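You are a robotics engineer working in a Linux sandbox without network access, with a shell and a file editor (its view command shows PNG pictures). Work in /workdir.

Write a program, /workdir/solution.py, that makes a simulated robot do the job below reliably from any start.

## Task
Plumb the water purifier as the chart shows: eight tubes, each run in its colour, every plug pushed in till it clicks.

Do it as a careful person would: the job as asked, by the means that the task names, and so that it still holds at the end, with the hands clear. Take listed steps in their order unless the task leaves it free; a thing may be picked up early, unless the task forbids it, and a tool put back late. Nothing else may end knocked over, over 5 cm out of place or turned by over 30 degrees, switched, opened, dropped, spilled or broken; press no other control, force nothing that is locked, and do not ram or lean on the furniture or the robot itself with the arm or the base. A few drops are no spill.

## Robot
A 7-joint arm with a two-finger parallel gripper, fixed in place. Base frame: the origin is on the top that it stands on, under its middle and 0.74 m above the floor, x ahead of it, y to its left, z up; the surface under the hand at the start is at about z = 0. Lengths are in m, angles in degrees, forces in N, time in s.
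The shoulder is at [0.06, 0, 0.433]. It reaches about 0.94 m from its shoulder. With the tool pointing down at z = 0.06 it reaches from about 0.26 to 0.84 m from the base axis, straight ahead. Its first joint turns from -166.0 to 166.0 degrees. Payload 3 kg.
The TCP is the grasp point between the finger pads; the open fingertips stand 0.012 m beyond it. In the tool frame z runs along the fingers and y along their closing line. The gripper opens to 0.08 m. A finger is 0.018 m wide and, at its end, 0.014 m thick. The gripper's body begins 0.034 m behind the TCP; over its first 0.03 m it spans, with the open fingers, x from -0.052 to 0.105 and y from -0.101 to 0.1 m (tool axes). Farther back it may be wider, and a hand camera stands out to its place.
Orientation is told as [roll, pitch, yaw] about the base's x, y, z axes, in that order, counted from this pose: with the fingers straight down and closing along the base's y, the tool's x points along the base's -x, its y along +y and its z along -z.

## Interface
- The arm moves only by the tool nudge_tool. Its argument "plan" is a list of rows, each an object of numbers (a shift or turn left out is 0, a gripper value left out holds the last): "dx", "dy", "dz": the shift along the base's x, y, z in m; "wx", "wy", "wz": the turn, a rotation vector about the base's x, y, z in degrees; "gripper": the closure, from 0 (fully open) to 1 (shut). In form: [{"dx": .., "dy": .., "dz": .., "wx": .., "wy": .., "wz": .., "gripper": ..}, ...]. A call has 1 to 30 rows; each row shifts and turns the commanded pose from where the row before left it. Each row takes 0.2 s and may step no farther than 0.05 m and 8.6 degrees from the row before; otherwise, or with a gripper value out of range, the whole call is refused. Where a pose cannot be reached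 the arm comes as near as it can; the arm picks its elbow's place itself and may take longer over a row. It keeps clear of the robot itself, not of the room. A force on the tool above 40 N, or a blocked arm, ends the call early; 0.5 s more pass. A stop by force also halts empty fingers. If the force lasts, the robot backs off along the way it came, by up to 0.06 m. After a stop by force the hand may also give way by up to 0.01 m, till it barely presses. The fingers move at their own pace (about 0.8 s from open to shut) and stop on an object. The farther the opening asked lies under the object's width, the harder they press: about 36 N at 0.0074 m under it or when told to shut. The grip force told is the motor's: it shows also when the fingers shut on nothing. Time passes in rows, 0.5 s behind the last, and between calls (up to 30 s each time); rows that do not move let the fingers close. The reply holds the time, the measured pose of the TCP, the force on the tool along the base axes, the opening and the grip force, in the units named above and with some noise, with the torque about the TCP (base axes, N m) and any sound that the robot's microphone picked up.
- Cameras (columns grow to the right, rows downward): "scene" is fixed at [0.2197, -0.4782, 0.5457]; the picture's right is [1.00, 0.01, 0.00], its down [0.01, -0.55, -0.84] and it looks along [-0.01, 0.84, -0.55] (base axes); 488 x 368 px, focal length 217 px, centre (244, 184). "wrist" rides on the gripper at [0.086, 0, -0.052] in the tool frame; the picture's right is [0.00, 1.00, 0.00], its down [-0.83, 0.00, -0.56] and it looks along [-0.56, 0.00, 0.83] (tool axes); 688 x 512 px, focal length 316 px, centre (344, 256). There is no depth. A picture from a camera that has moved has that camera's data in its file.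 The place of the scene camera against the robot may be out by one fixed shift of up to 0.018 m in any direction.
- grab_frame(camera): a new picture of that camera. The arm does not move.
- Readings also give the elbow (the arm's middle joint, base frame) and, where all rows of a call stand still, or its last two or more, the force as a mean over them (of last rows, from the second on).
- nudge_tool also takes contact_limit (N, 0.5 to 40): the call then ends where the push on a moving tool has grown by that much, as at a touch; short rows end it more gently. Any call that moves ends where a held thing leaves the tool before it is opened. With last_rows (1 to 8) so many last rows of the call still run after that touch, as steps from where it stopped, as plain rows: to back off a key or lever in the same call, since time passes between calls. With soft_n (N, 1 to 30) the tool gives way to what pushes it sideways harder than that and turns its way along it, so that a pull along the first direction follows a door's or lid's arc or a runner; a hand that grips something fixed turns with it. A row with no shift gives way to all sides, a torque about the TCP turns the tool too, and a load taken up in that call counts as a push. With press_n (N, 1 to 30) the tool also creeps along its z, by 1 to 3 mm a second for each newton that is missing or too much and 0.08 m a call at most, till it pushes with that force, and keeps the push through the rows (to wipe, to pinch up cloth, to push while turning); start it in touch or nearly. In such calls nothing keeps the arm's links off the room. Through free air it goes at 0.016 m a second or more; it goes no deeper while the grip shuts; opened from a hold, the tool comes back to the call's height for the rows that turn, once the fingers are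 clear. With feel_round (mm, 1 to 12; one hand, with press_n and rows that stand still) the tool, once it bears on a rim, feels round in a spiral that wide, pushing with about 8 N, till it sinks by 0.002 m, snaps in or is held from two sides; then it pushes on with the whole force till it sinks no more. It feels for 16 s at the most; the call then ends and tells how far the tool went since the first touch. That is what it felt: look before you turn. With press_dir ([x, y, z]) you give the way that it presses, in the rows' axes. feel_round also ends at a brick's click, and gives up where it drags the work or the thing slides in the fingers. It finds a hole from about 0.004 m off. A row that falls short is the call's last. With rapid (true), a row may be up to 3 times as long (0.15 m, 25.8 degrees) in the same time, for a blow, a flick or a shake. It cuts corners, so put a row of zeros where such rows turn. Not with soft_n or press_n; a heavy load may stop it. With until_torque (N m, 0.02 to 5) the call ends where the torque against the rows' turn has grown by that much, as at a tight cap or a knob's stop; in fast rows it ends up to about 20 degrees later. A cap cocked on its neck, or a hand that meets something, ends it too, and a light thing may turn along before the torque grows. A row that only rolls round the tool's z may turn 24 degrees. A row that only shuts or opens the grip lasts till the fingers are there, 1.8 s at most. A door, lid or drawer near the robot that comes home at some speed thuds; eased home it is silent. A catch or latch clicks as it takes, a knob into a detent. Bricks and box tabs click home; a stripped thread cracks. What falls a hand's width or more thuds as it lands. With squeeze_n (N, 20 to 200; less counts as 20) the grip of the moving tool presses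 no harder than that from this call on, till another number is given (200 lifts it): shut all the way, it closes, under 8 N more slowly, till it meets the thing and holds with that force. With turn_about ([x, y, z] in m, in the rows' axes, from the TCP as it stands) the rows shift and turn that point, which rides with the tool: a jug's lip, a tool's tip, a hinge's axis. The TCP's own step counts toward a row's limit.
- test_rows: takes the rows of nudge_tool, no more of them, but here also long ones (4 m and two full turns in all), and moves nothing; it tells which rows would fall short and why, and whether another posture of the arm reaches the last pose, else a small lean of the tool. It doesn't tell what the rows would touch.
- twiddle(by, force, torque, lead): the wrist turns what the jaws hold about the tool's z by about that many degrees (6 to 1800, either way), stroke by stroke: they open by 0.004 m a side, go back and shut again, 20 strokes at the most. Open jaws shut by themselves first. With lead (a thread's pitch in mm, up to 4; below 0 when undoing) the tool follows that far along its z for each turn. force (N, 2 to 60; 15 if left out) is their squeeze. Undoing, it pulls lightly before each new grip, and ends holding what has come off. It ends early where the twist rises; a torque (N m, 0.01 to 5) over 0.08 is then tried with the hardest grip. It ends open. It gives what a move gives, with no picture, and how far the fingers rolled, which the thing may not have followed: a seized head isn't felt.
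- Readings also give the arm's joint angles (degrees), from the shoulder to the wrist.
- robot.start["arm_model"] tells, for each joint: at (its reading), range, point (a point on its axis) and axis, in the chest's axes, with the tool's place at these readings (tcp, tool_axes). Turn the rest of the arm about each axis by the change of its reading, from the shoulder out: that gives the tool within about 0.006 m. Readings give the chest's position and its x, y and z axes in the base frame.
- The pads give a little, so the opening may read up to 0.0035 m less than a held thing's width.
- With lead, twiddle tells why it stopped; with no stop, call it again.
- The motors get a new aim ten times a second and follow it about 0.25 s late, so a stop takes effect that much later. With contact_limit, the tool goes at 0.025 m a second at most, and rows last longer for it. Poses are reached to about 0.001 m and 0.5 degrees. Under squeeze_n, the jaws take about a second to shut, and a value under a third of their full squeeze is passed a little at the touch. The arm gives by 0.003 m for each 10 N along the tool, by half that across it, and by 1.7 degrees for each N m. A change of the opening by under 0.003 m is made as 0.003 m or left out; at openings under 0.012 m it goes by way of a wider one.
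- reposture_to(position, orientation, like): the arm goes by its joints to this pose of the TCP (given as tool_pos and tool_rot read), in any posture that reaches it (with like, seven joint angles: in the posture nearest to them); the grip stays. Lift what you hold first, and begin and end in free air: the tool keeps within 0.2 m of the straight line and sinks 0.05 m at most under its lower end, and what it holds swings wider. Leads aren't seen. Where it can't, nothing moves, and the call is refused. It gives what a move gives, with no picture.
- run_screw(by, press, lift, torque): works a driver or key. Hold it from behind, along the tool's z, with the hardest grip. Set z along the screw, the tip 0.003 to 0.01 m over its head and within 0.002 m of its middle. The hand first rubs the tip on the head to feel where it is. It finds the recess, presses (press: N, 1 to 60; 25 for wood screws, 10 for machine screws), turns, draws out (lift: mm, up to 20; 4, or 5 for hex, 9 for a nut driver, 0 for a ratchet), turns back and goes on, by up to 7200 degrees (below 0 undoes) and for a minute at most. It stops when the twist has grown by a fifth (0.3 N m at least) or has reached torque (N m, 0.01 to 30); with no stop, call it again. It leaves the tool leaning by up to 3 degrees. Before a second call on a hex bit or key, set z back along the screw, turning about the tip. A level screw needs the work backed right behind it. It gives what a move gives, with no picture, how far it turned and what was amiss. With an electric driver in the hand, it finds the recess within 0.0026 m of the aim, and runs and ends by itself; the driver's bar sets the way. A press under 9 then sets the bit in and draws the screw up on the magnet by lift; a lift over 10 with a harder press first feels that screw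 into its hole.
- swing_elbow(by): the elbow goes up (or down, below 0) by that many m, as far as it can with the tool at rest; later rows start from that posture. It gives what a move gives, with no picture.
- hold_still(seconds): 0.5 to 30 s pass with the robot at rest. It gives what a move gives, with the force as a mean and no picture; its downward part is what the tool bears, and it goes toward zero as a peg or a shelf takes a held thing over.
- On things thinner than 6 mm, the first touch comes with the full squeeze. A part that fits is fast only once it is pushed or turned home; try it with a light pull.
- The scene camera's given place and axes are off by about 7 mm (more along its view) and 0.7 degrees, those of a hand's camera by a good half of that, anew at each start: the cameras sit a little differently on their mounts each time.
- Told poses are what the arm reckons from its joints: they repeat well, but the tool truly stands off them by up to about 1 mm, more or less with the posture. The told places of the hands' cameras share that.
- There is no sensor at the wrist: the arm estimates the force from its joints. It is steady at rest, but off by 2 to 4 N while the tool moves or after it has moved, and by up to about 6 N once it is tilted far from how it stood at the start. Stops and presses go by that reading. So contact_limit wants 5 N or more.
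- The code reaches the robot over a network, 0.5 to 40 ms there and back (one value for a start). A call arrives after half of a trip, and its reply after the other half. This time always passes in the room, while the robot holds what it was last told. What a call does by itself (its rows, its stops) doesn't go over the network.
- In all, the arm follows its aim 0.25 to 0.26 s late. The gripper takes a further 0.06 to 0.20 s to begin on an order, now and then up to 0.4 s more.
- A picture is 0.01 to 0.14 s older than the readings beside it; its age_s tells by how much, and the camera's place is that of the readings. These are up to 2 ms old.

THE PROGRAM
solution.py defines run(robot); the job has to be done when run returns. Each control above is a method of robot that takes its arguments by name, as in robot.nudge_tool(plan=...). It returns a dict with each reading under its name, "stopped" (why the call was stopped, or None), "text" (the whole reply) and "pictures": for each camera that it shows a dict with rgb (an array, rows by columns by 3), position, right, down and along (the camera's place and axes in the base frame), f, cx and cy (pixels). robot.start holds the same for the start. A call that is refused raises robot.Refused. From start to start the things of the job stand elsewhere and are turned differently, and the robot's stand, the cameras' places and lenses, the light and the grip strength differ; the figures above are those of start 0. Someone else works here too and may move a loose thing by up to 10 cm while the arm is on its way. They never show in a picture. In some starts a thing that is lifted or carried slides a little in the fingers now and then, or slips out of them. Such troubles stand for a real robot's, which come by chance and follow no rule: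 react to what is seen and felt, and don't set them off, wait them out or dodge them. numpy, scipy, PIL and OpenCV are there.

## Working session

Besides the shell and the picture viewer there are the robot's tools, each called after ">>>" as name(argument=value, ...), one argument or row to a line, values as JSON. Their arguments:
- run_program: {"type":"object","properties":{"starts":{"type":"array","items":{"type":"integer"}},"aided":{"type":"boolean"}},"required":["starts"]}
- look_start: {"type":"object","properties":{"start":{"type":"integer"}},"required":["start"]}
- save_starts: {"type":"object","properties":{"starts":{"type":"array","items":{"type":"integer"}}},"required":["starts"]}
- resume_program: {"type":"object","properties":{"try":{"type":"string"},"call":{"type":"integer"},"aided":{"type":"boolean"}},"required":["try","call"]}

Start 0 reads:
t: 0.0
tool_pos: [0.4209, 0.3413, 0.3778]
tool_rot: [0.0, 0.0, 0.0]
force: [0.0, 0.0, 0.0]
wrist_torque: [0.0, 0.0, 0.0]
grip_width: 0.08
finger_force: 0.1
joint angles: [40.8, -5.0, 2.6, 132.8, 0.3, 52.1, 43.2]
elbow: [0.0989, 0.0377, 0.755]
chest position: [0.0001, -0.0, 0.4331]
chest axes: [[1.0, 0.0004, 0.0], [-0.0004, 1.0, 0.0], [0.0, 0.0, 1.0]]
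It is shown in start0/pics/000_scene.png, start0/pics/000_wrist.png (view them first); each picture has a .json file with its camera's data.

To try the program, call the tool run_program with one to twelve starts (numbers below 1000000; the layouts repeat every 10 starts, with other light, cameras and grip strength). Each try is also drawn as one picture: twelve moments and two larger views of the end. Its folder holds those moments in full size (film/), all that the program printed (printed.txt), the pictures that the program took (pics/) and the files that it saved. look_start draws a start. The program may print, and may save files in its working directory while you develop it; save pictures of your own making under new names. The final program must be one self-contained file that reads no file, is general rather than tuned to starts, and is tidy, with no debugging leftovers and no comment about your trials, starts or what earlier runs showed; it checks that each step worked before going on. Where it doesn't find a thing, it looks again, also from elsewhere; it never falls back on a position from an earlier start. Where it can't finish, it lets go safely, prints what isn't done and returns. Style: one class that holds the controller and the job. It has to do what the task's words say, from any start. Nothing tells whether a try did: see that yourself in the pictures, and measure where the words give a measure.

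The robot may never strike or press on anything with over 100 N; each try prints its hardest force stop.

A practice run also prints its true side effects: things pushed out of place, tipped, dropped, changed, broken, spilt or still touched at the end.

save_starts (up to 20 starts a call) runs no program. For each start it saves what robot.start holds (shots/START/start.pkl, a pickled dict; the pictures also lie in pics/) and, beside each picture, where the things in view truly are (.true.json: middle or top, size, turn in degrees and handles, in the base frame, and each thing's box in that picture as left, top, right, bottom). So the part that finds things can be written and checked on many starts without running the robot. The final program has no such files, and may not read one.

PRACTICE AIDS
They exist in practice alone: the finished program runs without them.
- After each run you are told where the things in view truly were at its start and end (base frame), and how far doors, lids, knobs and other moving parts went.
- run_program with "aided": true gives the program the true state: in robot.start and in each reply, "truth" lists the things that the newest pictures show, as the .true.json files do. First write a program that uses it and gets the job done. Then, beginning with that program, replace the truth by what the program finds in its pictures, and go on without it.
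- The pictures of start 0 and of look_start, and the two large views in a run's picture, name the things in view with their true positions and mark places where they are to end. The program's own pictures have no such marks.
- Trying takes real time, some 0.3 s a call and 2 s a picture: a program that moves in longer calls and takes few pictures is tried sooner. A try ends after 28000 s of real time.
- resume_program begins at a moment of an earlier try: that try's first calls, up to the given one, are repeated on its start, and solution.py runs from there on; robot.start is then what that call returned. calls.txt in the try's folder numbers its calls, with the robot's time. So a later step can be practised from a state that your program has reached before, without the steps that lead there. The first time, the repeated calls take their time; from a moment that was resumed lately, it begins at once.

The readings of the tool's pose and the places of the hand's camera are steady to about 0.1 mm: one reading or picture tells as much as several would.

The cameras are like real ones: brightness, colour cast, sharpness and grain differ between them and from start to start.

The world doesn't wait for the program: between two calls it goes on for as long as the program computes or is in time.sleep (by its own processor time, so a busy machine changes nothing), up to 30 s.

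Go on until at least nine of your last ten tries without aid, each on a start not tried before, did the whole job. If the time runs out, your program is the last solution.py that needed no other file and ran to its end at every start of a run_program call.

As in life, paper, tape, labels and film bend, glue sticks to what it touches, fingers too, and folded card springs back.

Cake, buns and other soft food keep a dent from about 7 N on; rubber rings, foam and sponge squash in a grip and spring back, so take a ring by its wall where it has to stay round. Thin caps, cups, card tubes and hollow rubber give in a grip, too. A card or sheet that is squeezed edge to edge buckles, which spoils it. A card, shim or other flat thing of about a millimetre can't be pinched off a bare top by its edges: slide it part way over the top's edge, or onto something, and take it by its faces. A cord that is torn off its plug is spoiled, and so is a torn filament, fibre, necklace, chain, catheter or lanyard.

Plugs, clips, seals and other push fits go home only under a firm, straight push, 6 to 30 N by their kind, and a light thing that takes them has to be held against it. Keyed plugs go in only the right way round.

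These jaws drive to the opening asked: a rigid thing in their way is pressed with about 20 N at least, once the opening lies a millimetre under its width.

```bash
cd /workdir; ls -laR . | head -50; cat start0/pics/*.json; nproc; free -g; python3 -V; python3 -c "import cv2, scipy, numpy; print(cv2.__version__, scipy.__version__, numpy.__version__)"
```

```text
.:
total 16
drwxr-xr-x  4 agent agent 4096 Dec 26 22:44 .
drwxr-xr-x 22 root  root  4096 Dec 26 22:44 ..
drwxr-xr-x  2 agent agent 4096 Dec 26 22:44 pics
drwxr-xr-x  3 agent agent 4096 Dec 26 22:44 start0

./pics:
total 8
drwxr-xr-x 2 agent agent 4096 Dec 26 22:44 .
drwxr-xr-x 4 agent agent 4096 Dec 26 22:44 ..

./start0:
total 12
drwxr-xr-x 3 agent agent 4096 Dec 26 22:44 .
drwxr-xr-x 4 agent agent 4096 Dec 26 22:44 ..
drwxr-xr-x 2 agent agent 4096 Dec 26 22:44 pics

./start0/pics:
total 804
drwxr-xr-x 2 agent agent   4096 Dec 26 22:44 .
drwxr-xr-x 3 agent agent   4096 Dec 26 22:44 ..
-rw-r--r-- 1 agent agent    196 Jan  1  1970 000_scene.json
-rw-r--r-- 1 agent agent 291197 Jan  1  1970 000_scene.png
-rw-r--r-- 1 agent agent    195 Jan  1  1970 000_wrist.json
-rw-r--r-- 1 agent agent 508111 Jan  1  1970 000_wrist.png
{"position": [0.2197, -0.4782, 0.5457], "right": [0.9999, 0.014, 0.0], "down": [0.0077, -0.5485, -0.8361], "along": [-0.0117, 0.836, -0.5486], "f": 216.6, "cx": 244.0, "cy": 184.0, "age_s": 0.105}{"position": [0.3344, 0.3416, 0.4293], "right": [-0.0007, 1.0, 0.0005], "down": [0.8274, 0.0003, 0.5617], "along": [0.5617, 0.0007, -0.8274], "f": 316.3, "cx": 344.0, "cy": 256.0, "age_s": 0.088}2
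               total        used        free      shared  buff/cache   available
Mem:               3           0           3           0           0           3
Swap:              0           0           0
Python 3.13.15
4.12.0 1.16.1 2.3.5
```

View /workdir/start0/pics/000_scene.png

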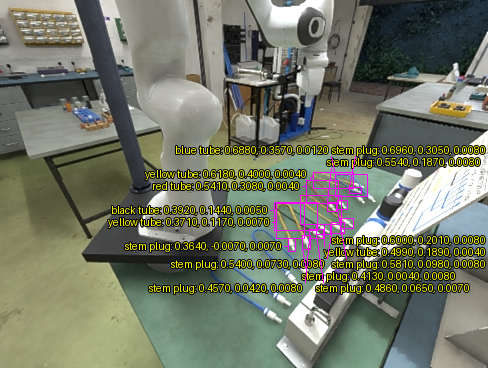

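View /workdir/start0/pics/000_wrist.png

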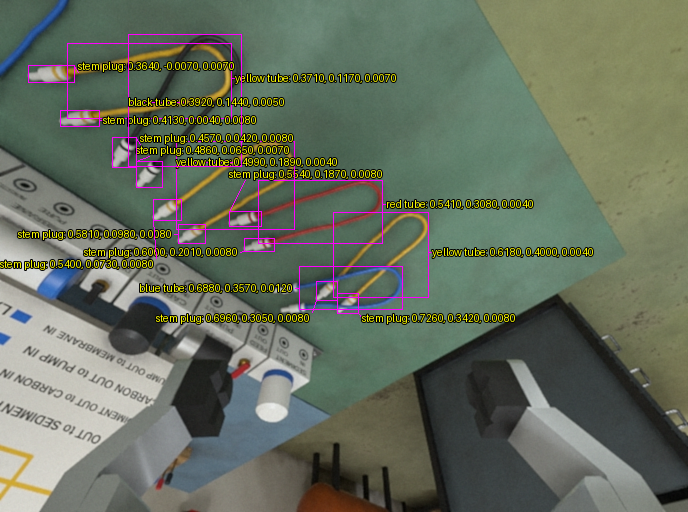

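>>> save_starts(
  starts=[0,1,2,3,4,5,6,7,8,9],
)

```text
shots/0: start.pkl, pics/000_scene.true.json, pics/000_wrist.true.json
shots/1: start.pkl, pics/000_scene.true.json, pics/000_wrist.true.json
shots/2: start.pkl, pics/000_scene.true.json, pics/000_wrist.true.json
shots/3: start.pkl, pics/000_scene.true.json, pics/000_wrist.true.json
shots/4: start.pkl, pics/000_scene.true.json, pics/000_wrist.true.json
shots/5: start.pkl, pics/000_scene.true.json, pics/000_wrist.true.json
shots/6: start.pkl, pics/000_scene.true.json, pics/000_wrist.true.json
shots/7: start.pkl, pics/000_scene.true.json, pics/000_wrist.true.json
shots/8: start.pkl, pics/000_scene.true.json, pics/000_wrist.true.json
shots/9: start.pkl, pics/000_scene.true.json, pics/000_wrist.true.json
```

>>> look_start(
  start=1,
)

```text
t: 0.0
tool_pos: [0.3126, 0.3575, 0.3611]
tool_rot: [0.0, 0.1, -0.2]
force: [0.0, 0.0, 0.0]
wrist_torque: [0.0, 0.0, 0.0]
grip_width: 0.08
finger_force: 0.0
joint angles: [53.7, -13.4, 1.0, 144.6, 0.4, 48.8, 54.6]
elbow: [0.0629, 0.007, 0.7598]
chest position: [-0.0001, 0.0001, 0.4329]
chest axes: [[1.0, 0.0, 0.0], [0.0, 1.0, 0.0], [0.0, 0.0, 1.0]]
pictures: runs/002_start1/pics/000_scene.png, runs/002_start1/pics/000_wrist.png
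```

```bash
cd /workdir; ls -R shots/0 runs; python3 -c "
import json,pickle
for c in ['scene','wrist']:
    d=json.load(open(f'shots/0/pics/000_{c}.true.json'))
    print(type(d))
    for e in (d if isinstance(d,list) else d.items()): print(e)
s=pickle.load(open('shots/0/start.pkl','rb'))
for k,v in s.items():
    if k!='pictures': print(k,v)
print({k:{a:(b if a!='rgb' else b.shape) for a,b in v.items()} for k,v in s['pictures'].items()})
"
```

```text
runs:
002_start1

runs/002_start1:
pics

runs/002_start1/pics:
000_scene.json
000_scene.png
000_wrist.json
000_wrist.png

shots/0:
pics
start.pkl

shots/0/pics:
000_scene.json
000_scene.png
000_scene.true.json
000_wrist.json
000_wrist.png
000_wrist.true.json
<class 'dict'>
('time_s', 0.0)
('things', [{'name': 'red tube', 'centre': [0.541, 0.308, 0.004], 'corners': [[0.539, 0.386, 0.003], [0.498, 0.374, 0.003], [0.547, 0.209, 0.008], [0.593, 0.224, 0.008]], 'top_z': 0.008, 'box': [306, 180, 338, 203]}, {'name': 'stem plug', 'centre': [0.6, 0.201, 0.008], 'size': [0.015, 0.015, 0.044], 'yaw': -163.0, 'tilt': 90, 'foot_top_z': [0.0, 0.015], 'box': [337, 200, 347, 209]}, {'name': 'stem plug', 'centre': [0.554, 0.187, 0.008], 'size': [0.015, 0.015, 0.044], 'yaw': -163.0, 'tilt': 90, 'foot_top_z': [0.0, 0.015], 'box': [327, 202, 336, 211]}, {'name': 'yellow tube', 'centre': [0.618, 0.4, 0.004], 'corners': [[0.708, 0.358, 0.008], [0.566, 0.465, 0.003], [0.547, 0.438, 0.003], [0.677, 0.32, 0.007]], 'top_z': 0.008, 'box': [313, 172, 353, 188]}, {'name': 'stem plug', 'centre': [0.726, 0.342, 0.008], 'size': [0.015, 0.015, 0.044], 'yaw': -129.0, 'tilt': 90, 'foot_top_z': [0.0, 0.015]}, {'name': 'stem plug', 'centre': [0.696, 0.305, 0.008], 'size': [0.015, 0.015, 0.044], 'yaw': -129.0, 'tilt': 90, 'foot_top_z': [0.0, 0.015], 'box':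 [349, 187, 361, 193]}, {'name': 'yellow tube', 'centre': [0.499, 0.189, 0.004], 'corners': [[0.478, 0.265, 0.003], [0.444, 0.249, 0.003], [0.528, 0.094, 0.008], [0.569, 0.119, 0.008]], 'top_z': 0.008, 'box': [300, 195, 341, 224]}, {'name': 'stem plug', 'centre': [0.581, 0.098, 0.008], 'size': [0.015, 0.015, 0.044], 'yaw': -149.0, 'tilt': 90, 'foot_top_z': [0.0, 0.015], 'box': [340, 218, 353, 228]}, {'name': 'stem plug', 'centre': [0.54, 0.073, 0.008], 'size': [0.015, 0.015, 0.044], 'yaw': -149.0, 'tilt': 90, 'foot_top_z': [0.0, 0.015], 'box': [331, 222, 344, 233]}, {'name': 'yellow tube', 'centre': [0.371, 0.117, 0.007], 'corners': [[0.379, 0.197, 0.009], [0.342, 0.192, 0.004], [0.362, 0.017, 0.007], [0.409, 0.027, 0.009]], 'top_z': 0.01, 'box': [276, 203, 304, 238]}, {'name': 'stem plug', 'centre': [0.413, 0.004, 0.008], 'size': [0.015, 0.015, 0.044], 'yaw': -171.0, 'tilt': 86, 'foot_top_z': [-0.002, 0.018], 'box': [302, 235, 310, 249]}, {'name': 'stem plug', 'centre': [0.364, -0.007, 0.007], 'size': [0.015, 0.015, 0.044], 'yaw': -173.0, 'tilt': 90, 'foot_top_z': [-0.001, 0.016], 'box': [288, 238, 295, 251]}, {'name': 'black tube', 'centre': [0.392, 0.144, 0.005], 'corners': [[0.36, 0.216, 0.004], [0.328, 0.194, 0.009], [0.44, 0.06, 0.007], [0.471, 0.084, 0.007]], 'top_z': 0.009, 'box': [274, 202, 317, 230]}, {'name': 'stem plug', 'centre': [0.486, 0.065, 0.007], 'size': [0.015, 0.015, 0.044], 'yaw': -140.0, 'tilt': 90, 'foot_top_z': [-0.001, 0.016], 'box': [316, 224, 330, 234]}, {'name': 'stem plug', 'centre': [0.457, 0.042, 0.008], 'size': [0.015, 0.015, 0.044], 'yaw': -136.0, 'tilt': 90, 'foot_top_z': [-0.001, 0.016], 'box': [309, 229, 323, 238]}, {'name': 'blue tube', 'centre': [0.688, 0.357, 0.012], 'corners': [[0.695, 0.432, 0.012], [0.646, 0.418, 0.009], [0.685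, 0.26, 0.008], [0.732, 0.27, 0.008]], 'top_z': 0.02, 'box': [335, 174, 367, 196]}])
<class 'dict'>
('time_s', 0.0)
('things', [{'name': 'red tube', 'centre': [0.541, 0.308, 0.004], 'corners': [[0.539, 0.386, 0.003], [0.498, 0.374, 0.003], [0.547, 0.209, 0.008], [0.593, 0.224, 0.008]], 'top_z': 0.008, 'box': [258, 180, 382, 243]}, {'name': 'stem plug', 'centre': [0.6, 0.201, 0.008], 'size': [0.015, 0.015, 0.044], 'yaw': -163.0, 'tilt': 90, 'foot_top_z': [0.0, 0.015], 'box': [244, 238, 274, 251]}, {'name': 'stem plug', 'centre': [0.554, 0.187, 0.008], 'size': [0.015, 0.015, 0.044], 'yaw': -163.0, 'tilt': 90, 'foot_top_z': [0.0, 0.015], 'box': [229, 211, 261, 226]}, {'name': 'yellow tube', 'centre': [0.618, 0.4, 0.004], 'corners': [[0.708, 0.358, 0.008], [0.566, 0.465, 0.003], [0.547, 0.438, 0.003], [0.677, 0.32, 0.007]], 'top_z': 0.008, 'box': [333, 212, 428, 297]}, {'name': 'stem plug', 'centre': [0.726, 0.342, 0.008], 'size': [0.015, 0.015, 0.044], 'yaw': -129.0, 'tilt': 90, 'foot_top_z': [0.0, 0.015], 'box': [337, 293, 358, 313]}, {'name': 'stem plug', 'centre': [0.696, 0.305, 0.008], 'size': [0.015, 0.015, 0.044], 'yaw': -129.0, 'tilt': 90, 'foot_top_z': [0.0, 0.015], 'box': [316, 281, 337, 300]}, {'name': 'yellow tube', 'centre': [0.499, 0.189, 0.004], 'corners': [[0.478, 0.265, 0.003], [0.444, 0.249, 0.003], [0.528, 0.094, 0.008], [0.569, 0.119, 0.008]], 'top_z': 0.008, 'box': [176, 141, 294, 229]}, {'name': 'stem plug', 'centre': [0.581, 0.098, 0.008], 'size': [0.015, 0.015, 0.044], 'yaw': -149.0, 'tilt': 90, 'foot_top_z': [0.0, 0.015], 'box': [178, 224, 205, 243]}, {'name': 'stem plug', 'centre': [0.54, 0.073, 0.008], 'size': [0.015, 0.015, 0.044], 'yaw': -149.0, 'tilt': 90, 'foot_top_z': [0.0, 0.015], 'box': [153, 199, 181, 220]}, {'name': 'yellow tube', 'centre':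 [0.371, 0.117, 0.007], 'corners': [[0.379, 0.197, 0.009], [0.342, 0.192, 0.004], [0.362, 0.017, 0.007], [0.409, 0.027, 0.009]], 'top_z': 0.01, 'box': [67, 43, 231, 118]}, {'name': 'stem plug', 'centre': [0.413, 0.004, 0.008], 'size': [0.015, 0.015, 0.044], 'yaw': -171.0, 'tilt': 86, 'foot_top_z': [-0.002, 0.018], 'box': [60, 110, 99, 126]}, {'name': 'stem plug', 'centre': [0.364, -0.007, 0.007], 'size': [0.015, 0.015, 0.044], 'yaw': -173.0, 'tilt': 90, 'foot_top_z': [-0.001, 0.016], 'box': [28, 65, 74, 82]}, {'name': 'black tube', 'centre': [0.392, 0.144, 0.005], 'corners': [[0.36, 0.216, 0.004], [0.328, 0.194, 0.009], [0.44, 0.06, 0.007], [0.471, 0.084, 0.007]], 'top_z': 0.009, 'box': [128, 34, 241, 166]}, {'name': 'stem plug', 'centre': [0.486, 0.065, 0.007], 'size': [0.015, 0.015, 0.044], 'yaw': -140.0, 'tilt': 90, 'foot_top_z': [-0.001, 0.016], 'box': [136, 161, 162, 187]}, {'name': 'stem plug', 'centre': [0.457, 0.042, 0.008], 'size': [0.015, 0.015, 0.044], 'yaw': -136.0, 'tilt': 90, 'foot_top_z': [-0.001, 0.016], 'box': [112, 137, 136, 167]}, {'name': 'blue tube', 'centre': [0.688, 0.357, 0.012], 'corners': [[0.695, 0.432, 0.012], [0.646, 0.418, 0.009], [0.685, 0.26, 0.008], [0.732, 0.27, 0.008]], 'top_z': 0.02, 'box': [299, 266, 402, 309]}])
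stopped None
text t: 0.0
tool_pos: [0.4209, 0.3413, 0.3778]
tool_rot: [0.0, 0.0, 0.0]
force: [0.0, 0.0, 0.0]
wrist_torque: [0.0, 0.0, 0.0]
grip_width: 0.08
finger_force: 0.1
joint angles: [40.8, -5.0, 2.6, 132.8, 0.3, 52.1, 43.2]
elbow: [0.0989, 0.0377, 0.755]
chest position: [0.0001, -0.0, 0.4331]
chest axes: [[1.0, 0.0004, 0.0], [-0.0004, 1.0, 0.0], [0.0, 0.0, 1.0]]
t 0.0
tool_pos [0.4209, 0.3413, 0.3778]
tool_rot [0.0, 0.0, 0.0]
force [0.0, 0.0, 0.0]
wrist_torque [0.0, 0.0, 0.0]
grip_width 0.08
finger_force 0.1
joint angles [40.8, -5.0, 2.6, 132.8, 0.3, 52.1, 43.2]
elbow [0.0989, 0.0377, 0.755]
chest position [0.0001, -0.0, 0.4331]
chest axes [[1.0, 0.0004, 0.0], [-0.0004, 1.0, 0.0], [0.0, 0.0, 1.0]]
arm_model {'at': [40.79, -5.01, 2.58, 132.83, 0.28, 52.15, 43.15], 'range': [[-164.0, 164.0], [-99.0, 99.0], [-164.0, 164.0], [6.0, 174.0], [-164.0, 164.0], [-33.0, 179.0], [-209.0, 119.0]], 'point': [[0.06, 0.0, 0.0], [0.06, 0.0, 0.0], [0.0391, -0.018, 0.3148], [0.0989, 0.0384, 0.322], [0.3566, 0.2809, 0.1517], [0.3566, 0.2809, 0.1517], [0.4208, 0.3411, 0.0447]], 'axis': [[0.0, 0.0, 1.0], [-0.6533, 0.7571, 0.0], [-0.0661, -0.057, 0.9962], [-0.6865, 0.7271, -0.0039], [0.576, 0.5405, -0.6133], [-0.6843, 0.7292, 0.0], [0.0003, 0.0003, -1.0]], 'slides': [False, False, False, False, False, False, False], 'tcp': [0.4209, 0.3412, -0.0553], 'tool_axes': [[-1.0, -0.0005, -0.0003], [-0.0005, 1.0, 0.0003], [0.0003, 0.0003, -1.0]]}
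{'scene': {'position': array([ 0.2197, -0.4782,  0.5457]), 'right': array([0.9999, 0.014 , 0.    ]), 'down': array([ 0.0077, -0.5485, -0.8361]), 'along': array([-0.0117,  0.836 , -0.5486]), 'f': 216.6, 'cx': 244.0, 'cy': 184.0, 'age_s': 0.105, 'rgb': (368, 488, 3)}, 'wrist': {'position': array([0.3344, 0.3416, 0.4293]), 'right': array([-7.e-04,  1.e+00,  5.e-04]), 'down': array([8.274e-01, 3.000e-04, 5.617e-01]), 'along': array([ 5.617e-01,  7.000e-04, -8.274e-01]), 'f': 316.3, 'cx': 344.0, 'cy': 256.0, 'age_s': 0.088, 'rgb': (512, 688, 3)}}
```

```bash
cd /workdir; mkdir -p v; python3 -c "
import pickle,cv2,numpy as np
W=[];S=[]
for i in range(10):
    s=pickle.load(open(f'shots/{i}/start.pkl','rb'))
    W.append(s['pictures']['wrist']['rgb'][...,::-1]);S.append(s['pictures']['scene']['rgb'][...,::-1])
    print(i,s['tool_pos'],s['tool_rot'],s['pictures']['scene']['position'],s['pictures']['scene']['along'],s['pictures']['scene']['f'],s['pictures']['wrist']['f'],W[-1].shape,S[-1].shape)
cv2.imwrite('v/w0.png',np.vstack([np.hstack(W[0:2]),np.hstack(W[2:4])]))
cv2.imwrite('v/w1.png',np.vstack([np.hstack(W[4:7]),np.hstack(W[7:10])]))
cv2.imwrite('v/s0.png',np.vstack([np.hstack(S[0:4]),np.hstack(S[4:8]),np.hstack(S[8:10]+S[8:10])]))
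"
```

```text
0 [0.4209, 0.3413, 0.3778] [0.0, 0.0, 0.0] [ 0.2197 -0.4782  0.5457] [-0.0117  0.836  -0.5486] 216.6 316.3 (512, 688, 3) (368, 488, 3)
1 [0.3126, 0.3575, 0.3611] [0.0, 0.1, -0.2] [0.0502 0.6326 0.5405] [ 0.0071 -0.665  -0.7469] 163.5 316.3 (512, 688, 3) (368, 488, 3)
2 [0.522, 0.0845, 0.4068] [0.0, 0.0, 0.0] [ 0.234  -0.4897  0.7006] [ 0.5364  0.3944 -0.7461] 183.3 316.3 (512, 688, 3) (368, 488, 3)
3 [0.4297, 0.2249, 0.3897] [-0.1, -0.1, 0.2] [ 0.3919 -0.4813  0.7037] [-0.3109  0.7177 -0.6231] 197.7 316.3 (512, 688, 3) (368, 488, 3)
4 [0.3219, 0.363, 0.3516] [0.0, 0.0, 0.0] [ 0.0654 -0.6327  0.7078] [ 0.5911  0.6593 -0.4647] 196.6 316.3 (512, 688, 3) (368, 488, 3)
5 [0.3063, -0.349, 0.3254] [0.0, 0.0, 0.0] [0.0502 0.6293 0.7041] [ 0.0058 -0.7917 -0.6108] 214.0 316.3 (512, 688, 3) (368, 488, 3)
6 [0.4259, -0.116, 0.3535] [0.0, 0.1, 0.2] [ 0.0627 -0.4913  0.6989] [ 0.487   0.3325 -0.8076] 206.1 316.3 (512, 688, 3) (368, 488, 3)
7 [0.3316, 0.3547, 0.3218] [0.0, 0.0, 0.0] [ 0.2327 -0.4854  0.7025] [ 0.4883  0.5575 -0.6714] 205.7 316.3 (512, 688, 3) (368, 488, 3)
8 [0.3503, 0.3711, 0.3991] [0.0, 0.0, 0.1] [ 0.2298 -0.4811  0.7049] [ 0.3725  0.7237 -0.5809] 220.6 316.3 (512, 688, 3) (368, 488, 3)
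9 [0.3469, 0.311, 0.3381] [-0.1, 0.0, 0.1] [ 0.2232 -0.6268  0.7083] [ 0.1253  0.8866 -0.4453] 191.2 316.3 (512, 688, 3) (368, 488, 3)
```

View /workdir/v/w0.png

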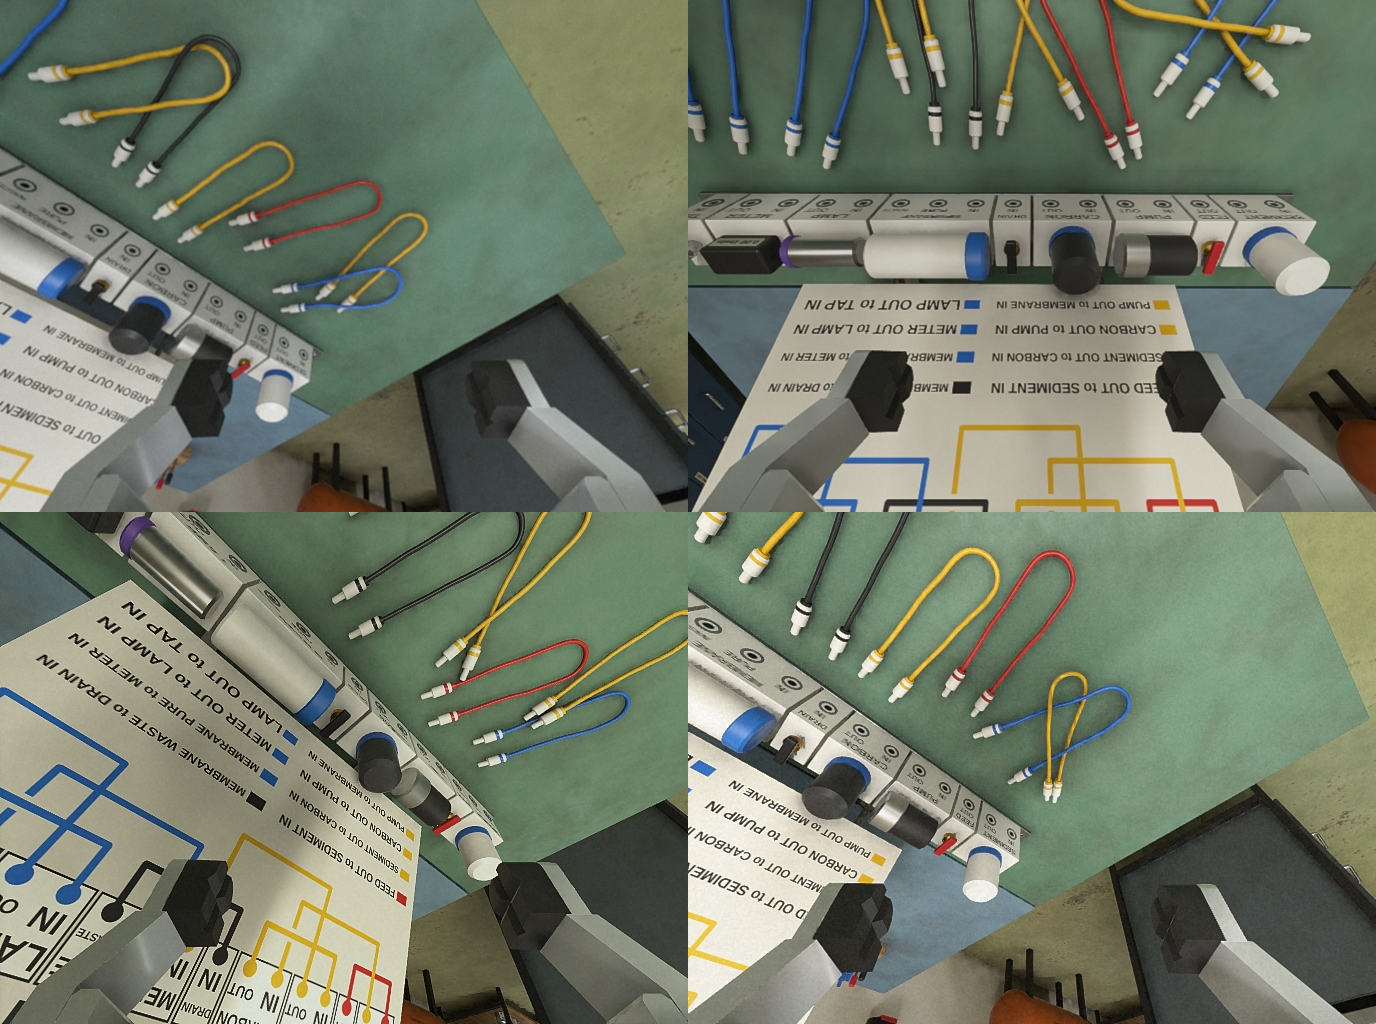

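View /workdir/v/w1.png

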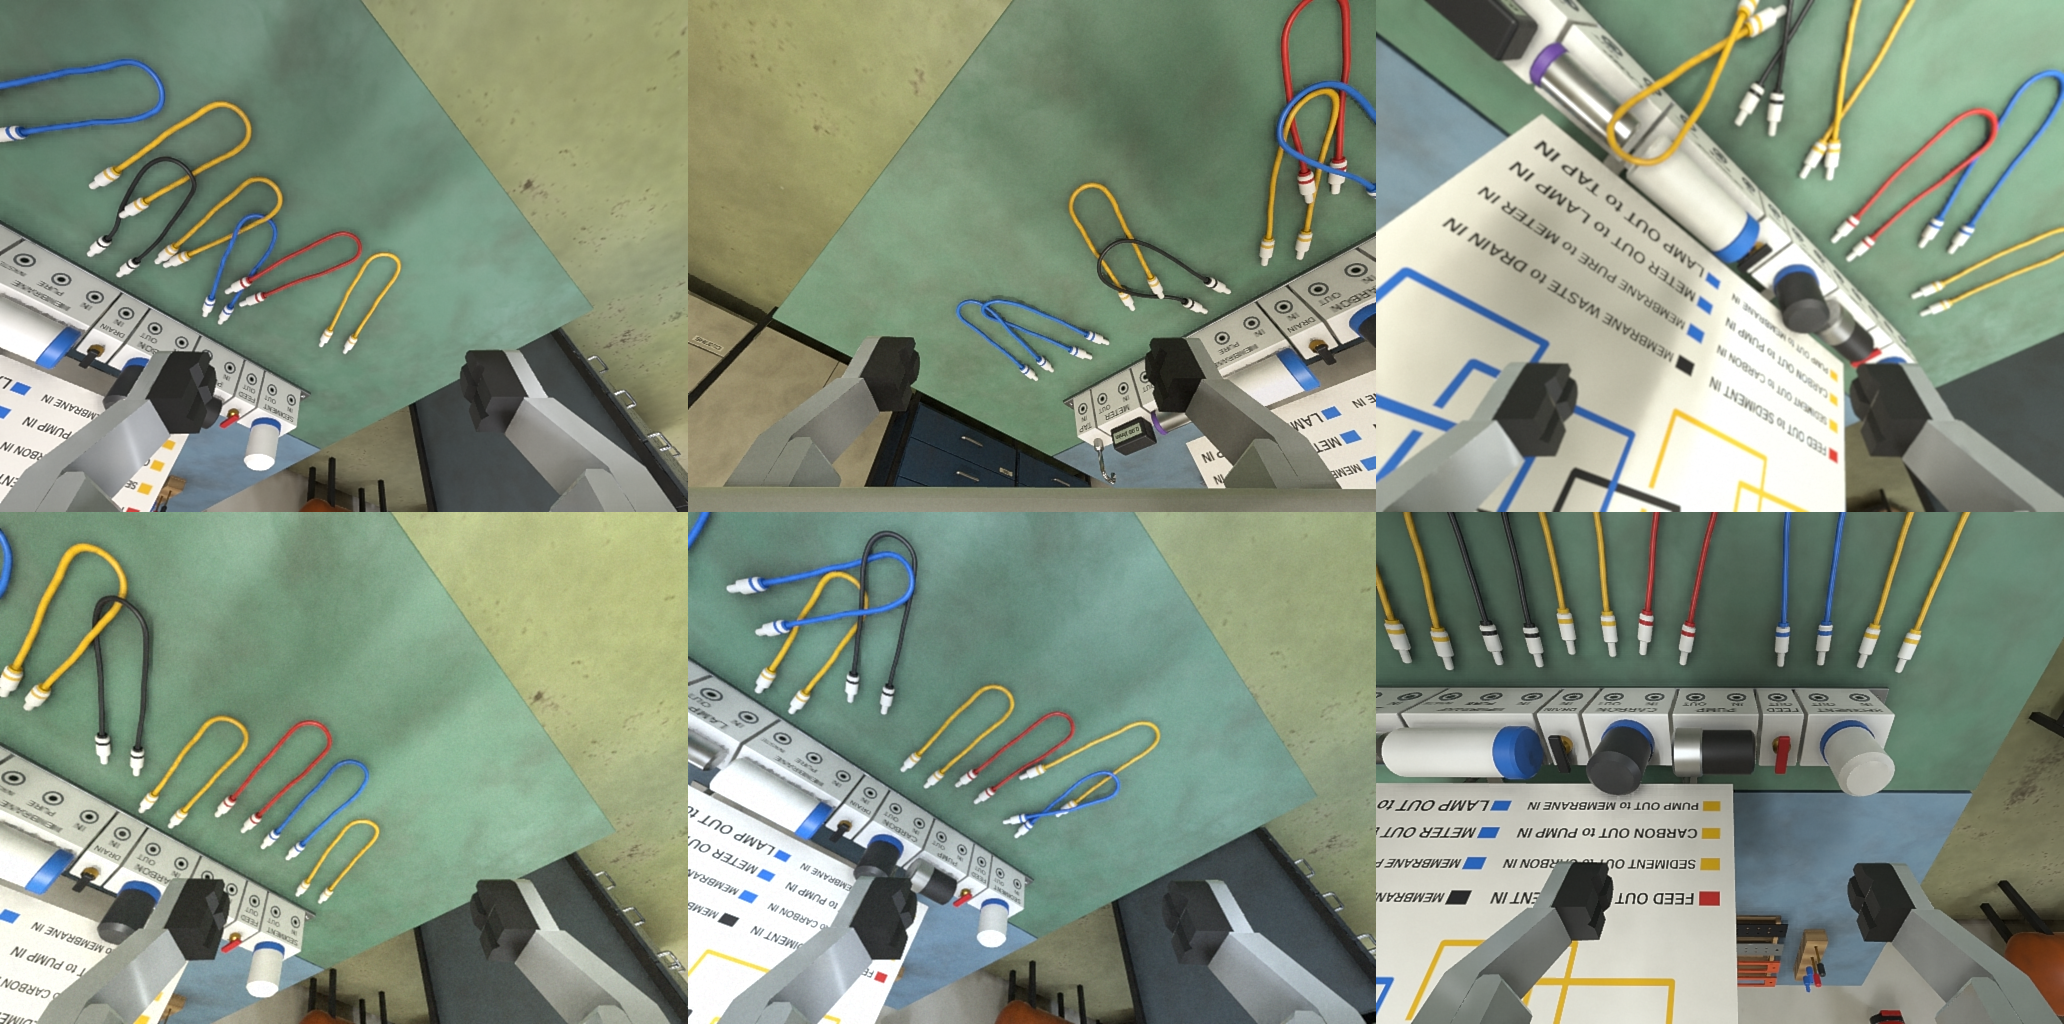

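View /workdir/v/s0.png

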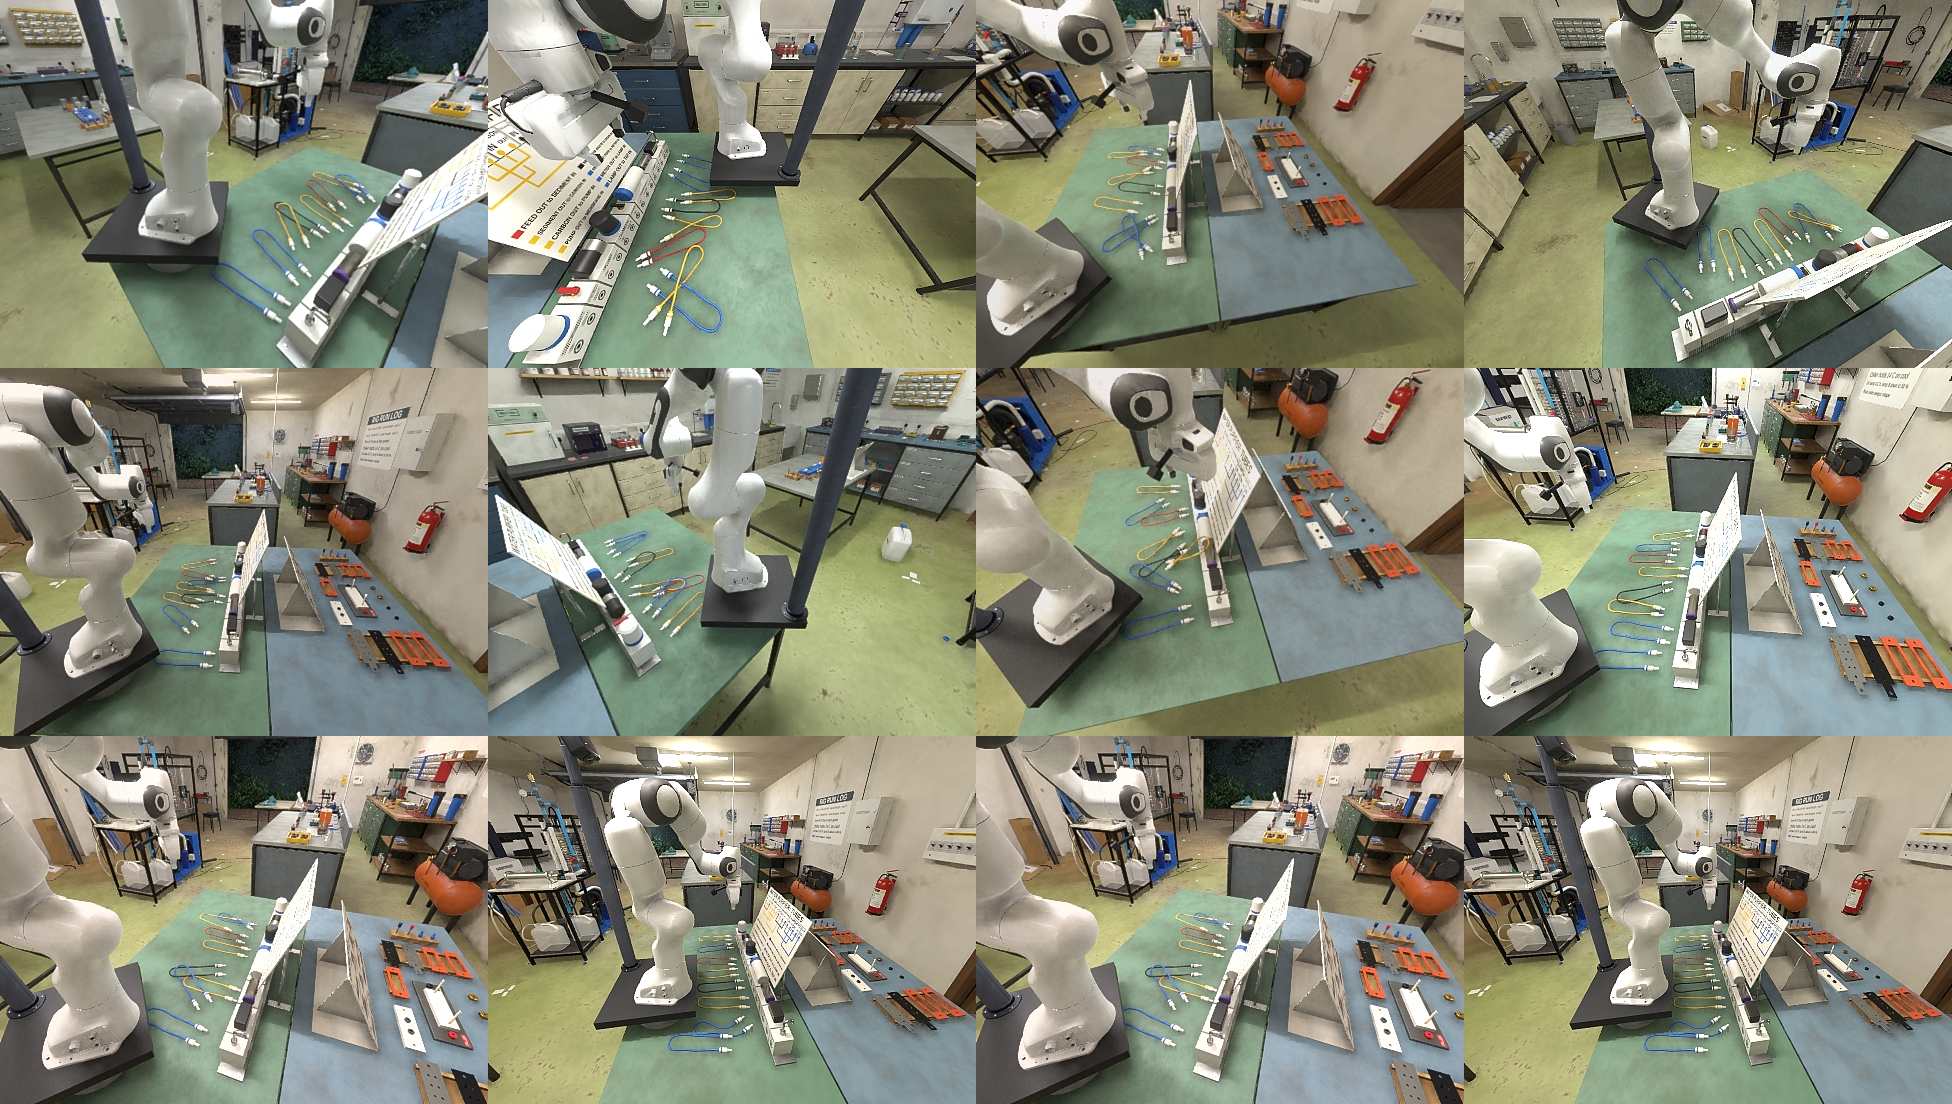

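```bash
cd /workdir; python3 -c "
import json,pickle
for i in range(10):
    seen={}
    for c in ['scene','wrist']:
        d=json.load(open(f'shots/{i}/pics/000_{c}.true.json'))
        for k in d:
            if k not in('things','time_s'): print('KEY',k,d[k])
        for e in d['things']:
            e.pop('box',None)
            seen[(e['name'],tuple(e.get('centre',e.get('top',[]))))]=e
    print('---',i)
    for e in seen.values():
        if e['name']=='stem plug': print('    plug',e['centre'],e['yaw'],e.get('tilt'))
        elif 'tube' in e['name']: print(e['name'],e['centre'],e['top_z'])
        else: print(e)
"
```

```text
--- 0
red tube [0.541, 0.308, 0.004] 0.008
    plug [0.6, 0.201, 0.008] -163.0 90
    plug [0.554, 0.187, 0.008] -163.0 90
yellow tube [0.618, 0.4, 0.004] 0.008
    plug [0.726, 0.342, 0.008] -129.0 90
    plug [0.696, 0.305, 0.008] -129.0 90
yellow tube [0.499, 0.189, 0.004] 0.008
    plug [0.581, 0.098, 0.008] -149.0 90
    plug [0.54, 0.073, 0.008] -149.0 90
yellow tube [0.371, 0.117, 0.007] 0.01
    plug [0.413, 0.004, 0.008] -171.0 86
    plug [0.364, -0.007, 0.007] -173.0 90
black tube [0.392, 0.144, 0.005] 0.009
    plug [0.486, 0.065, 0.007] -140.0 90
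    plug [0.457, 0.042, 0.008] -136.0 90
blue tube [0.688, 0.357, 0.012] 0.02
--- 1
red tube [0.232, 0.42, 0.004] 0.008
    plug [0.33, 0.487, 0.008] -67.0 90
    plug [0.344, 0.466, 0.008] -59.0 90
yellow tube [0.199, 0.514, 0.011] 0.019
    plug [0.221, 0.629, 0.008] 176.0 87
    plug [0.263, 0.614, 0.016] 141.0 97
yellow tube [0.183, 0.346, 0.006] 0.01
    plug [0.286, 0.405, 0.008] 124.0 90
    plug [0.3, 0.324, 0.01] 76.0 96
yellow tube [0.133, 0.214, 0.004] 0.008
    plug [0.248, 0.253, 0.008] -82.0 90
    plug [0.255, 0.211, 0.008] -82.0 90
black tube [0.195, 0.268, 0.005] 0.009
    plug [0.317, 0.289, 0.008] -96.0 90
    plug [0.312, 0.241, 0.008] -95.0 90
blue tube [0.165, 0.589, 0.006] 0.012
--- 2
red tube [0.59, 0.333, 0.004] 0.008
    plug [0.657, 0.23, 0.008] -159.0 90
    plug [0.612, 0.213, 0.008] -158.0 90
yellow tube [0.568, 0.471, 0.004] 0.012
    plug [0.652, 0.386, 0.014] -145.0 93
    plug [0.639, 0.373, 0.008] -135.0 90
yellow tube [0.463, 0.295, 0.006] 0.011
    plug [0.571, 0.251, 0.011] 75.0 99
    plug [0.557, 0.222, 0.008] 47.0 90
yellow tube [0.324, 0.2, 0.004] 0.008
    plug [0.354, 0.081, 0.008] -155.0 90
black tube [0.449, 0.2, 0.004] 0.008
    plug [0.526, 0.104, 0.008] -154.0 90
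    plug [0.483, 0.082, 0.008] -151.0 90
blue tube [0.663, 0.428, 0.004] 0.008
    plug [0.733, 0.327, 0.008] -157.0 90
--- 3
red tube [0.419, 0.211, 0.004] 0.008
    plug [0.527, 0.153, 0.008] -129.0 90
    plug [0.497, 0.116, 0.008] -129.0 90
yellow tube [0.567, 0.271, 0.009] 0.015
    plug [0.688, 0.269, 0.007] -97.0 90
    plug [0.686, 0.254, 0.008] -90.0 81
yellow tube [0.409, 0.114, 0.004] 0.008
    plug [0.507, 0.041, 0.008] -138.0 90
    plug [0.472, 0.009, 0.008] -138.0 90
yellow tube [0.272, -0.01, 0.004] 0.008
    plug [0.362, -0.094, 0.008] -144.0 90
    plug [0.323, -0.122, 0.008] -144.0 90
black tube [0.339, 0.034, 0.004] 0.008
    plug [0.446, -0.025, 0.008] -130.0 90
    plug [0.415, -0.062, 0.008] -130.0 90
blue tube [0.557, 0.287, 0.009] 0.011
--- 4
red tube [0.52, 0.312, 0.005] 0.013
    plug [0.591, 0.213, 0.008] -155.0 90
    plug [0.557, 0.198, 0.014] -151.0 92
yellow tube [0.583, 0.403, 0.004] 0.008
    plug [0.703, 0.377, 0.008] -113.0 90
    plug [0.684, 0.333, 0.008] -113.0 90
yellow tube [0.442, 0.206, 0.006] 0.013
    plug [0.511, 0.112, 0.008] -155.0 90
    plug [0.501, 0.098, 0.007] -142.0 90
yellow tube [0.348, 0.173, 0.004] 0.008
    plug [0.425, 0.078, 0.008] -152.0 90
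    plug [0.383, 0.055, 0.008] -152.0 90
black tube [0.425, 0.104, 0.005] 0.009
    plug [0.526, 0.031, 0.008] -144.0 90
    plug [0.487, 0.003, 0.008] -144.0 90
blue tube [0.514, 0.211, 0.006] 0.01
--- 5
red tube [0.257, -0.044, 0.004] 0.008
    plug [0.356, 0.027, 0.008] -66.0 90
    plug [0.369, -0.002, 0.008] -57.0 90
yellow tube [0.205, 0.084, 0.004] 0.008
    plug [0.248, 0.199, 0.008] -32.0 90
    plug [0.289, 0.173, 0.008] -32.0 90
yellow tube [0.345, -0.022, 0.005] 0.009
    plug [0.455, 0.033, 0.007] -75.0 90
    plug [0.467, -0.014, 0.007] -74.0 90
yellow tube [0.445, -0.241, 0.004] 0.008
    plug [0.533, -0.155, 0.008] -57.0 90
    plug [0.559, -0.196, 0.008] -57.0 90
black tube [0.503, -0.178, 0.01] 0.018
    plug [0.53, -0.06, 0.008] -29.0 90
    plug [0.572, -0.083, 0.008] -28.0 90
blue tube [0.307, 0.004, 0.012] 0.021
--- 6
red tube [0.483, 0.146, 0.005] 0.009
    plug [0.596, 0.091, 0.007] -125.0 90
    plug [0.563, 0.061, 0.007] -123.0 90
yellow tube [0.623, 0.329, 0.004] 0.008
    plug [0.712, 0.245, 0.008] -144.0 90
    plug [0.673, 0.217, 0.008] -144.0 90
yellow tube [0.352, 0.036, 0.006] 0.012
    plug [0.465, 0.023, 0.012] 93.0 92
    plug [0.466, -0.001, 0.01] 63.0 98
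yellow tube [0.38, -0.145, 0.083] 0.141
    plug [0.326, -0.069, 0.014] 40.0 61
    plug [0.306, -0.083, 0.015] 63.0 56
black tube [0.297, -0.033, 0.007] 0.013
    plug [0.414, -0.052, 0.008] 87.0 89
    plug [0.404, -0.083, 0.01] 58.0 97
blue tube [0.456, 0.233, 0.004] 0.008
--- 7
red tube [0.494, 0.268, 0.004] 0.008
    plug [0.6, 0.204, 0.008] -132.0 90
    plug [0.566, 0.17, 0.008] -132.0 90
yellow tube [0.675, 0.353, 0.004] 0.008
    plug [0.792, 0.317, 0.008] -118.0 90
    plug [0.769, 0.275, 0.008] -118.0 90
yellow tube [0.486, 0.155, 0.004] 0.008
    plug [0.59, 0.09, 0.008] -133.0 90
    plug [0.558, 0.055, 0.008] -133.0 90
yellow tube [0.304, 0.058, 0.006] 0.01
    plug [0.391, -0.023, 0.008] -144.0 86
    plug [0.372, -0.044, 0.008] -136.0 90
black tube [0.363, 0.093, 0.007] 0.014
    plug [0.484, 0.067, 0.007] -112.0 90
    plug [0.464, 0.029, 0.007] -110.0 90
blue tube [0.557, 0.324, 0.004] 0.008
--- 8
red tube [0.526, 0.355, 0.004] 0.008
    plug [0.621, 0.276, 0.008] -140.0 90
    plug [0.584, 0.248, 0.008] -141.0 90
yellow tube [0.538, 0.488, 0.004] 0.008
    plug [0.65, 0.425, 0.008] -135.0 90
    plug [0.569, 0.362, 0.008] -152.0 90
yellow tube [0.486, 0.263, 0.004] 0.008
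    plug [0.585, 0.191, 0.008] -137.0 90
    plug [0.55, 0.158, 0.008] -137.0 90
yellow tube [0.347, 0.084, 0.004] 0.008
    plug [0.445, 0.013, 0.008] -138.0 90
    plug [0.413, -0.022, 0.008] -138.0 90
black tube [0.322, 0.174, 0.006] 0.01
    plug [0.441, 0.147, 0.007] -115.0 90
    plug [0.422, 0.102, 0.008] -115.0 87
blue tube [0.625, 0.435, 0.011] 0.019
--- 9
red tube [0.227, 0.272, 0.004] 0.008
    plug [0.349, 0.267, 0.008] -104.0 90
    plug [0.338, 0.22, 0.008] -104.0 90
yellow tube [0.235, 0.516, 0.004] 0.008
    plug [0.357, 0.526, 0.008] -97.0 90
    plug [0.352, 0.478, 0.008] -97.0 90
yellow tube [0.218, 0.162, 0.004] 0.008
    plug [0.339, 0.18, 0.008] -93.0 90
    plug [0.337, 0.132, 0.008] -93.0 90
yellow tube [0.233, -0.023, 0.004] 0.008
    plug [0.355, -0.019, 0.008] -100.0 90
    plug [0.347, -0.066, 0.008] -100.0 90
black tube [0.23, 0.072, 0.004] 0.008
    plug [0.352, 0.09, 0.008] -93.0 90
    plug [0.349, 0.042, 0.008] -93.0 90
blue tube [0.229, 0.398, 0.004] 0.008
```

```bash
cd /workdir; cat > lib0.py <<'EOF'
import numpy as np, os, pickle, time
from scipy.spatial.transform import Rotation as Rot
R0=np.diag([-1.,1.,-1.])
def rpy2R(rpy): return Rot.from_euler('xyz',rpy,degrees=True).as_matrix()@R0
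def pose(yaw,tilt): return Rot.from_euler('z',yaw,degrees=True).as_matrix()@Rot.from_euler('y',-tilt,degrees=True).as_matrix()@R0
class B:
    def __init__(s,robot):
        s.r=robot; s.last=robot.start; s.n=0
    @property
    def p(s): return np.array(s.last['tool_pos'],float)
    @property
    def R(s): return rpy2R(s.last['tool_rot'])
    def go(s,p,R=None,grip=None,step=0.04,**kw):
        R=s.R if R is None else R
        d=np.array(p)-s.p; w=np.degrees(Rot.from_matrix(R@s.R.T).as_rotvec())
        n=int(max(1,np.ceil(np.linalg.norm(d)/step),np.ceil(np.linalg.norm(w)/8)))
        row=dict(dx=d[0]/n,dy=d[1]/n,dz=d[2]/n,wx=w[0]/n,wy=w[1]/n,wz=w[2]/n)
        row={k:float(v) for k,v in row.items()}
        if grip is not None: row['gripper']=grip
        s.last=s.r.nudge_tool(plan=[row]*n,**kw)
        return s.last
    def snap(s,name,cam='wrist'):
        f=s.r.grab_frame(camera=cam)
        pickle.dump(f,open(f'{name}.pkl','wb'))
        return f
EOF
cat lib0.py > solution.py; cat >> solution.py <<'EOF'
def run(robot):
    print(os.getcwd(), os.listdir('.'), os.path.exists('/workdir/lib0.py'))
    b=B(robot)
    r=b.go([0.35,0.3,0.33],pose(0,0)); print(r['text']); print(r.keys(), r['pictures'].keys())
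    print(r.get('truth'))
    f=b.snap('a0'); print(f['text'], f.keys())
    r=b.go([0.38,0.3,0.30],pose(0,40)); print(r['text']); b.snap('a1')
    for i,y in enumerate([0.45,0.3,0.15,0.0,-0.15]):
        r=b.go([0.38,y,0.16],pose(0,15)); print(r['text']); f=b.snap(f'b{i}')
        print([ (t['name'],t) for t in f.get('truth',[]) if 'tube' not in t['name'] and 'plug' not in t['name']])
    for i,y in enumerate([0.0,0.3,0.45]):
        r=b.go([0.36,y,0.09],pose(0,15)); print(r['text']); f=b.snap(f'c{i}')
        print([ (t['name'],t) for t in f.get('truth',[]) if 'tube' not in t['name'] and 'plug' not in t['name']])
    b.go([0.35,0.3,0.33],pose(0,0))
EOF
```

```text
(no output)
```

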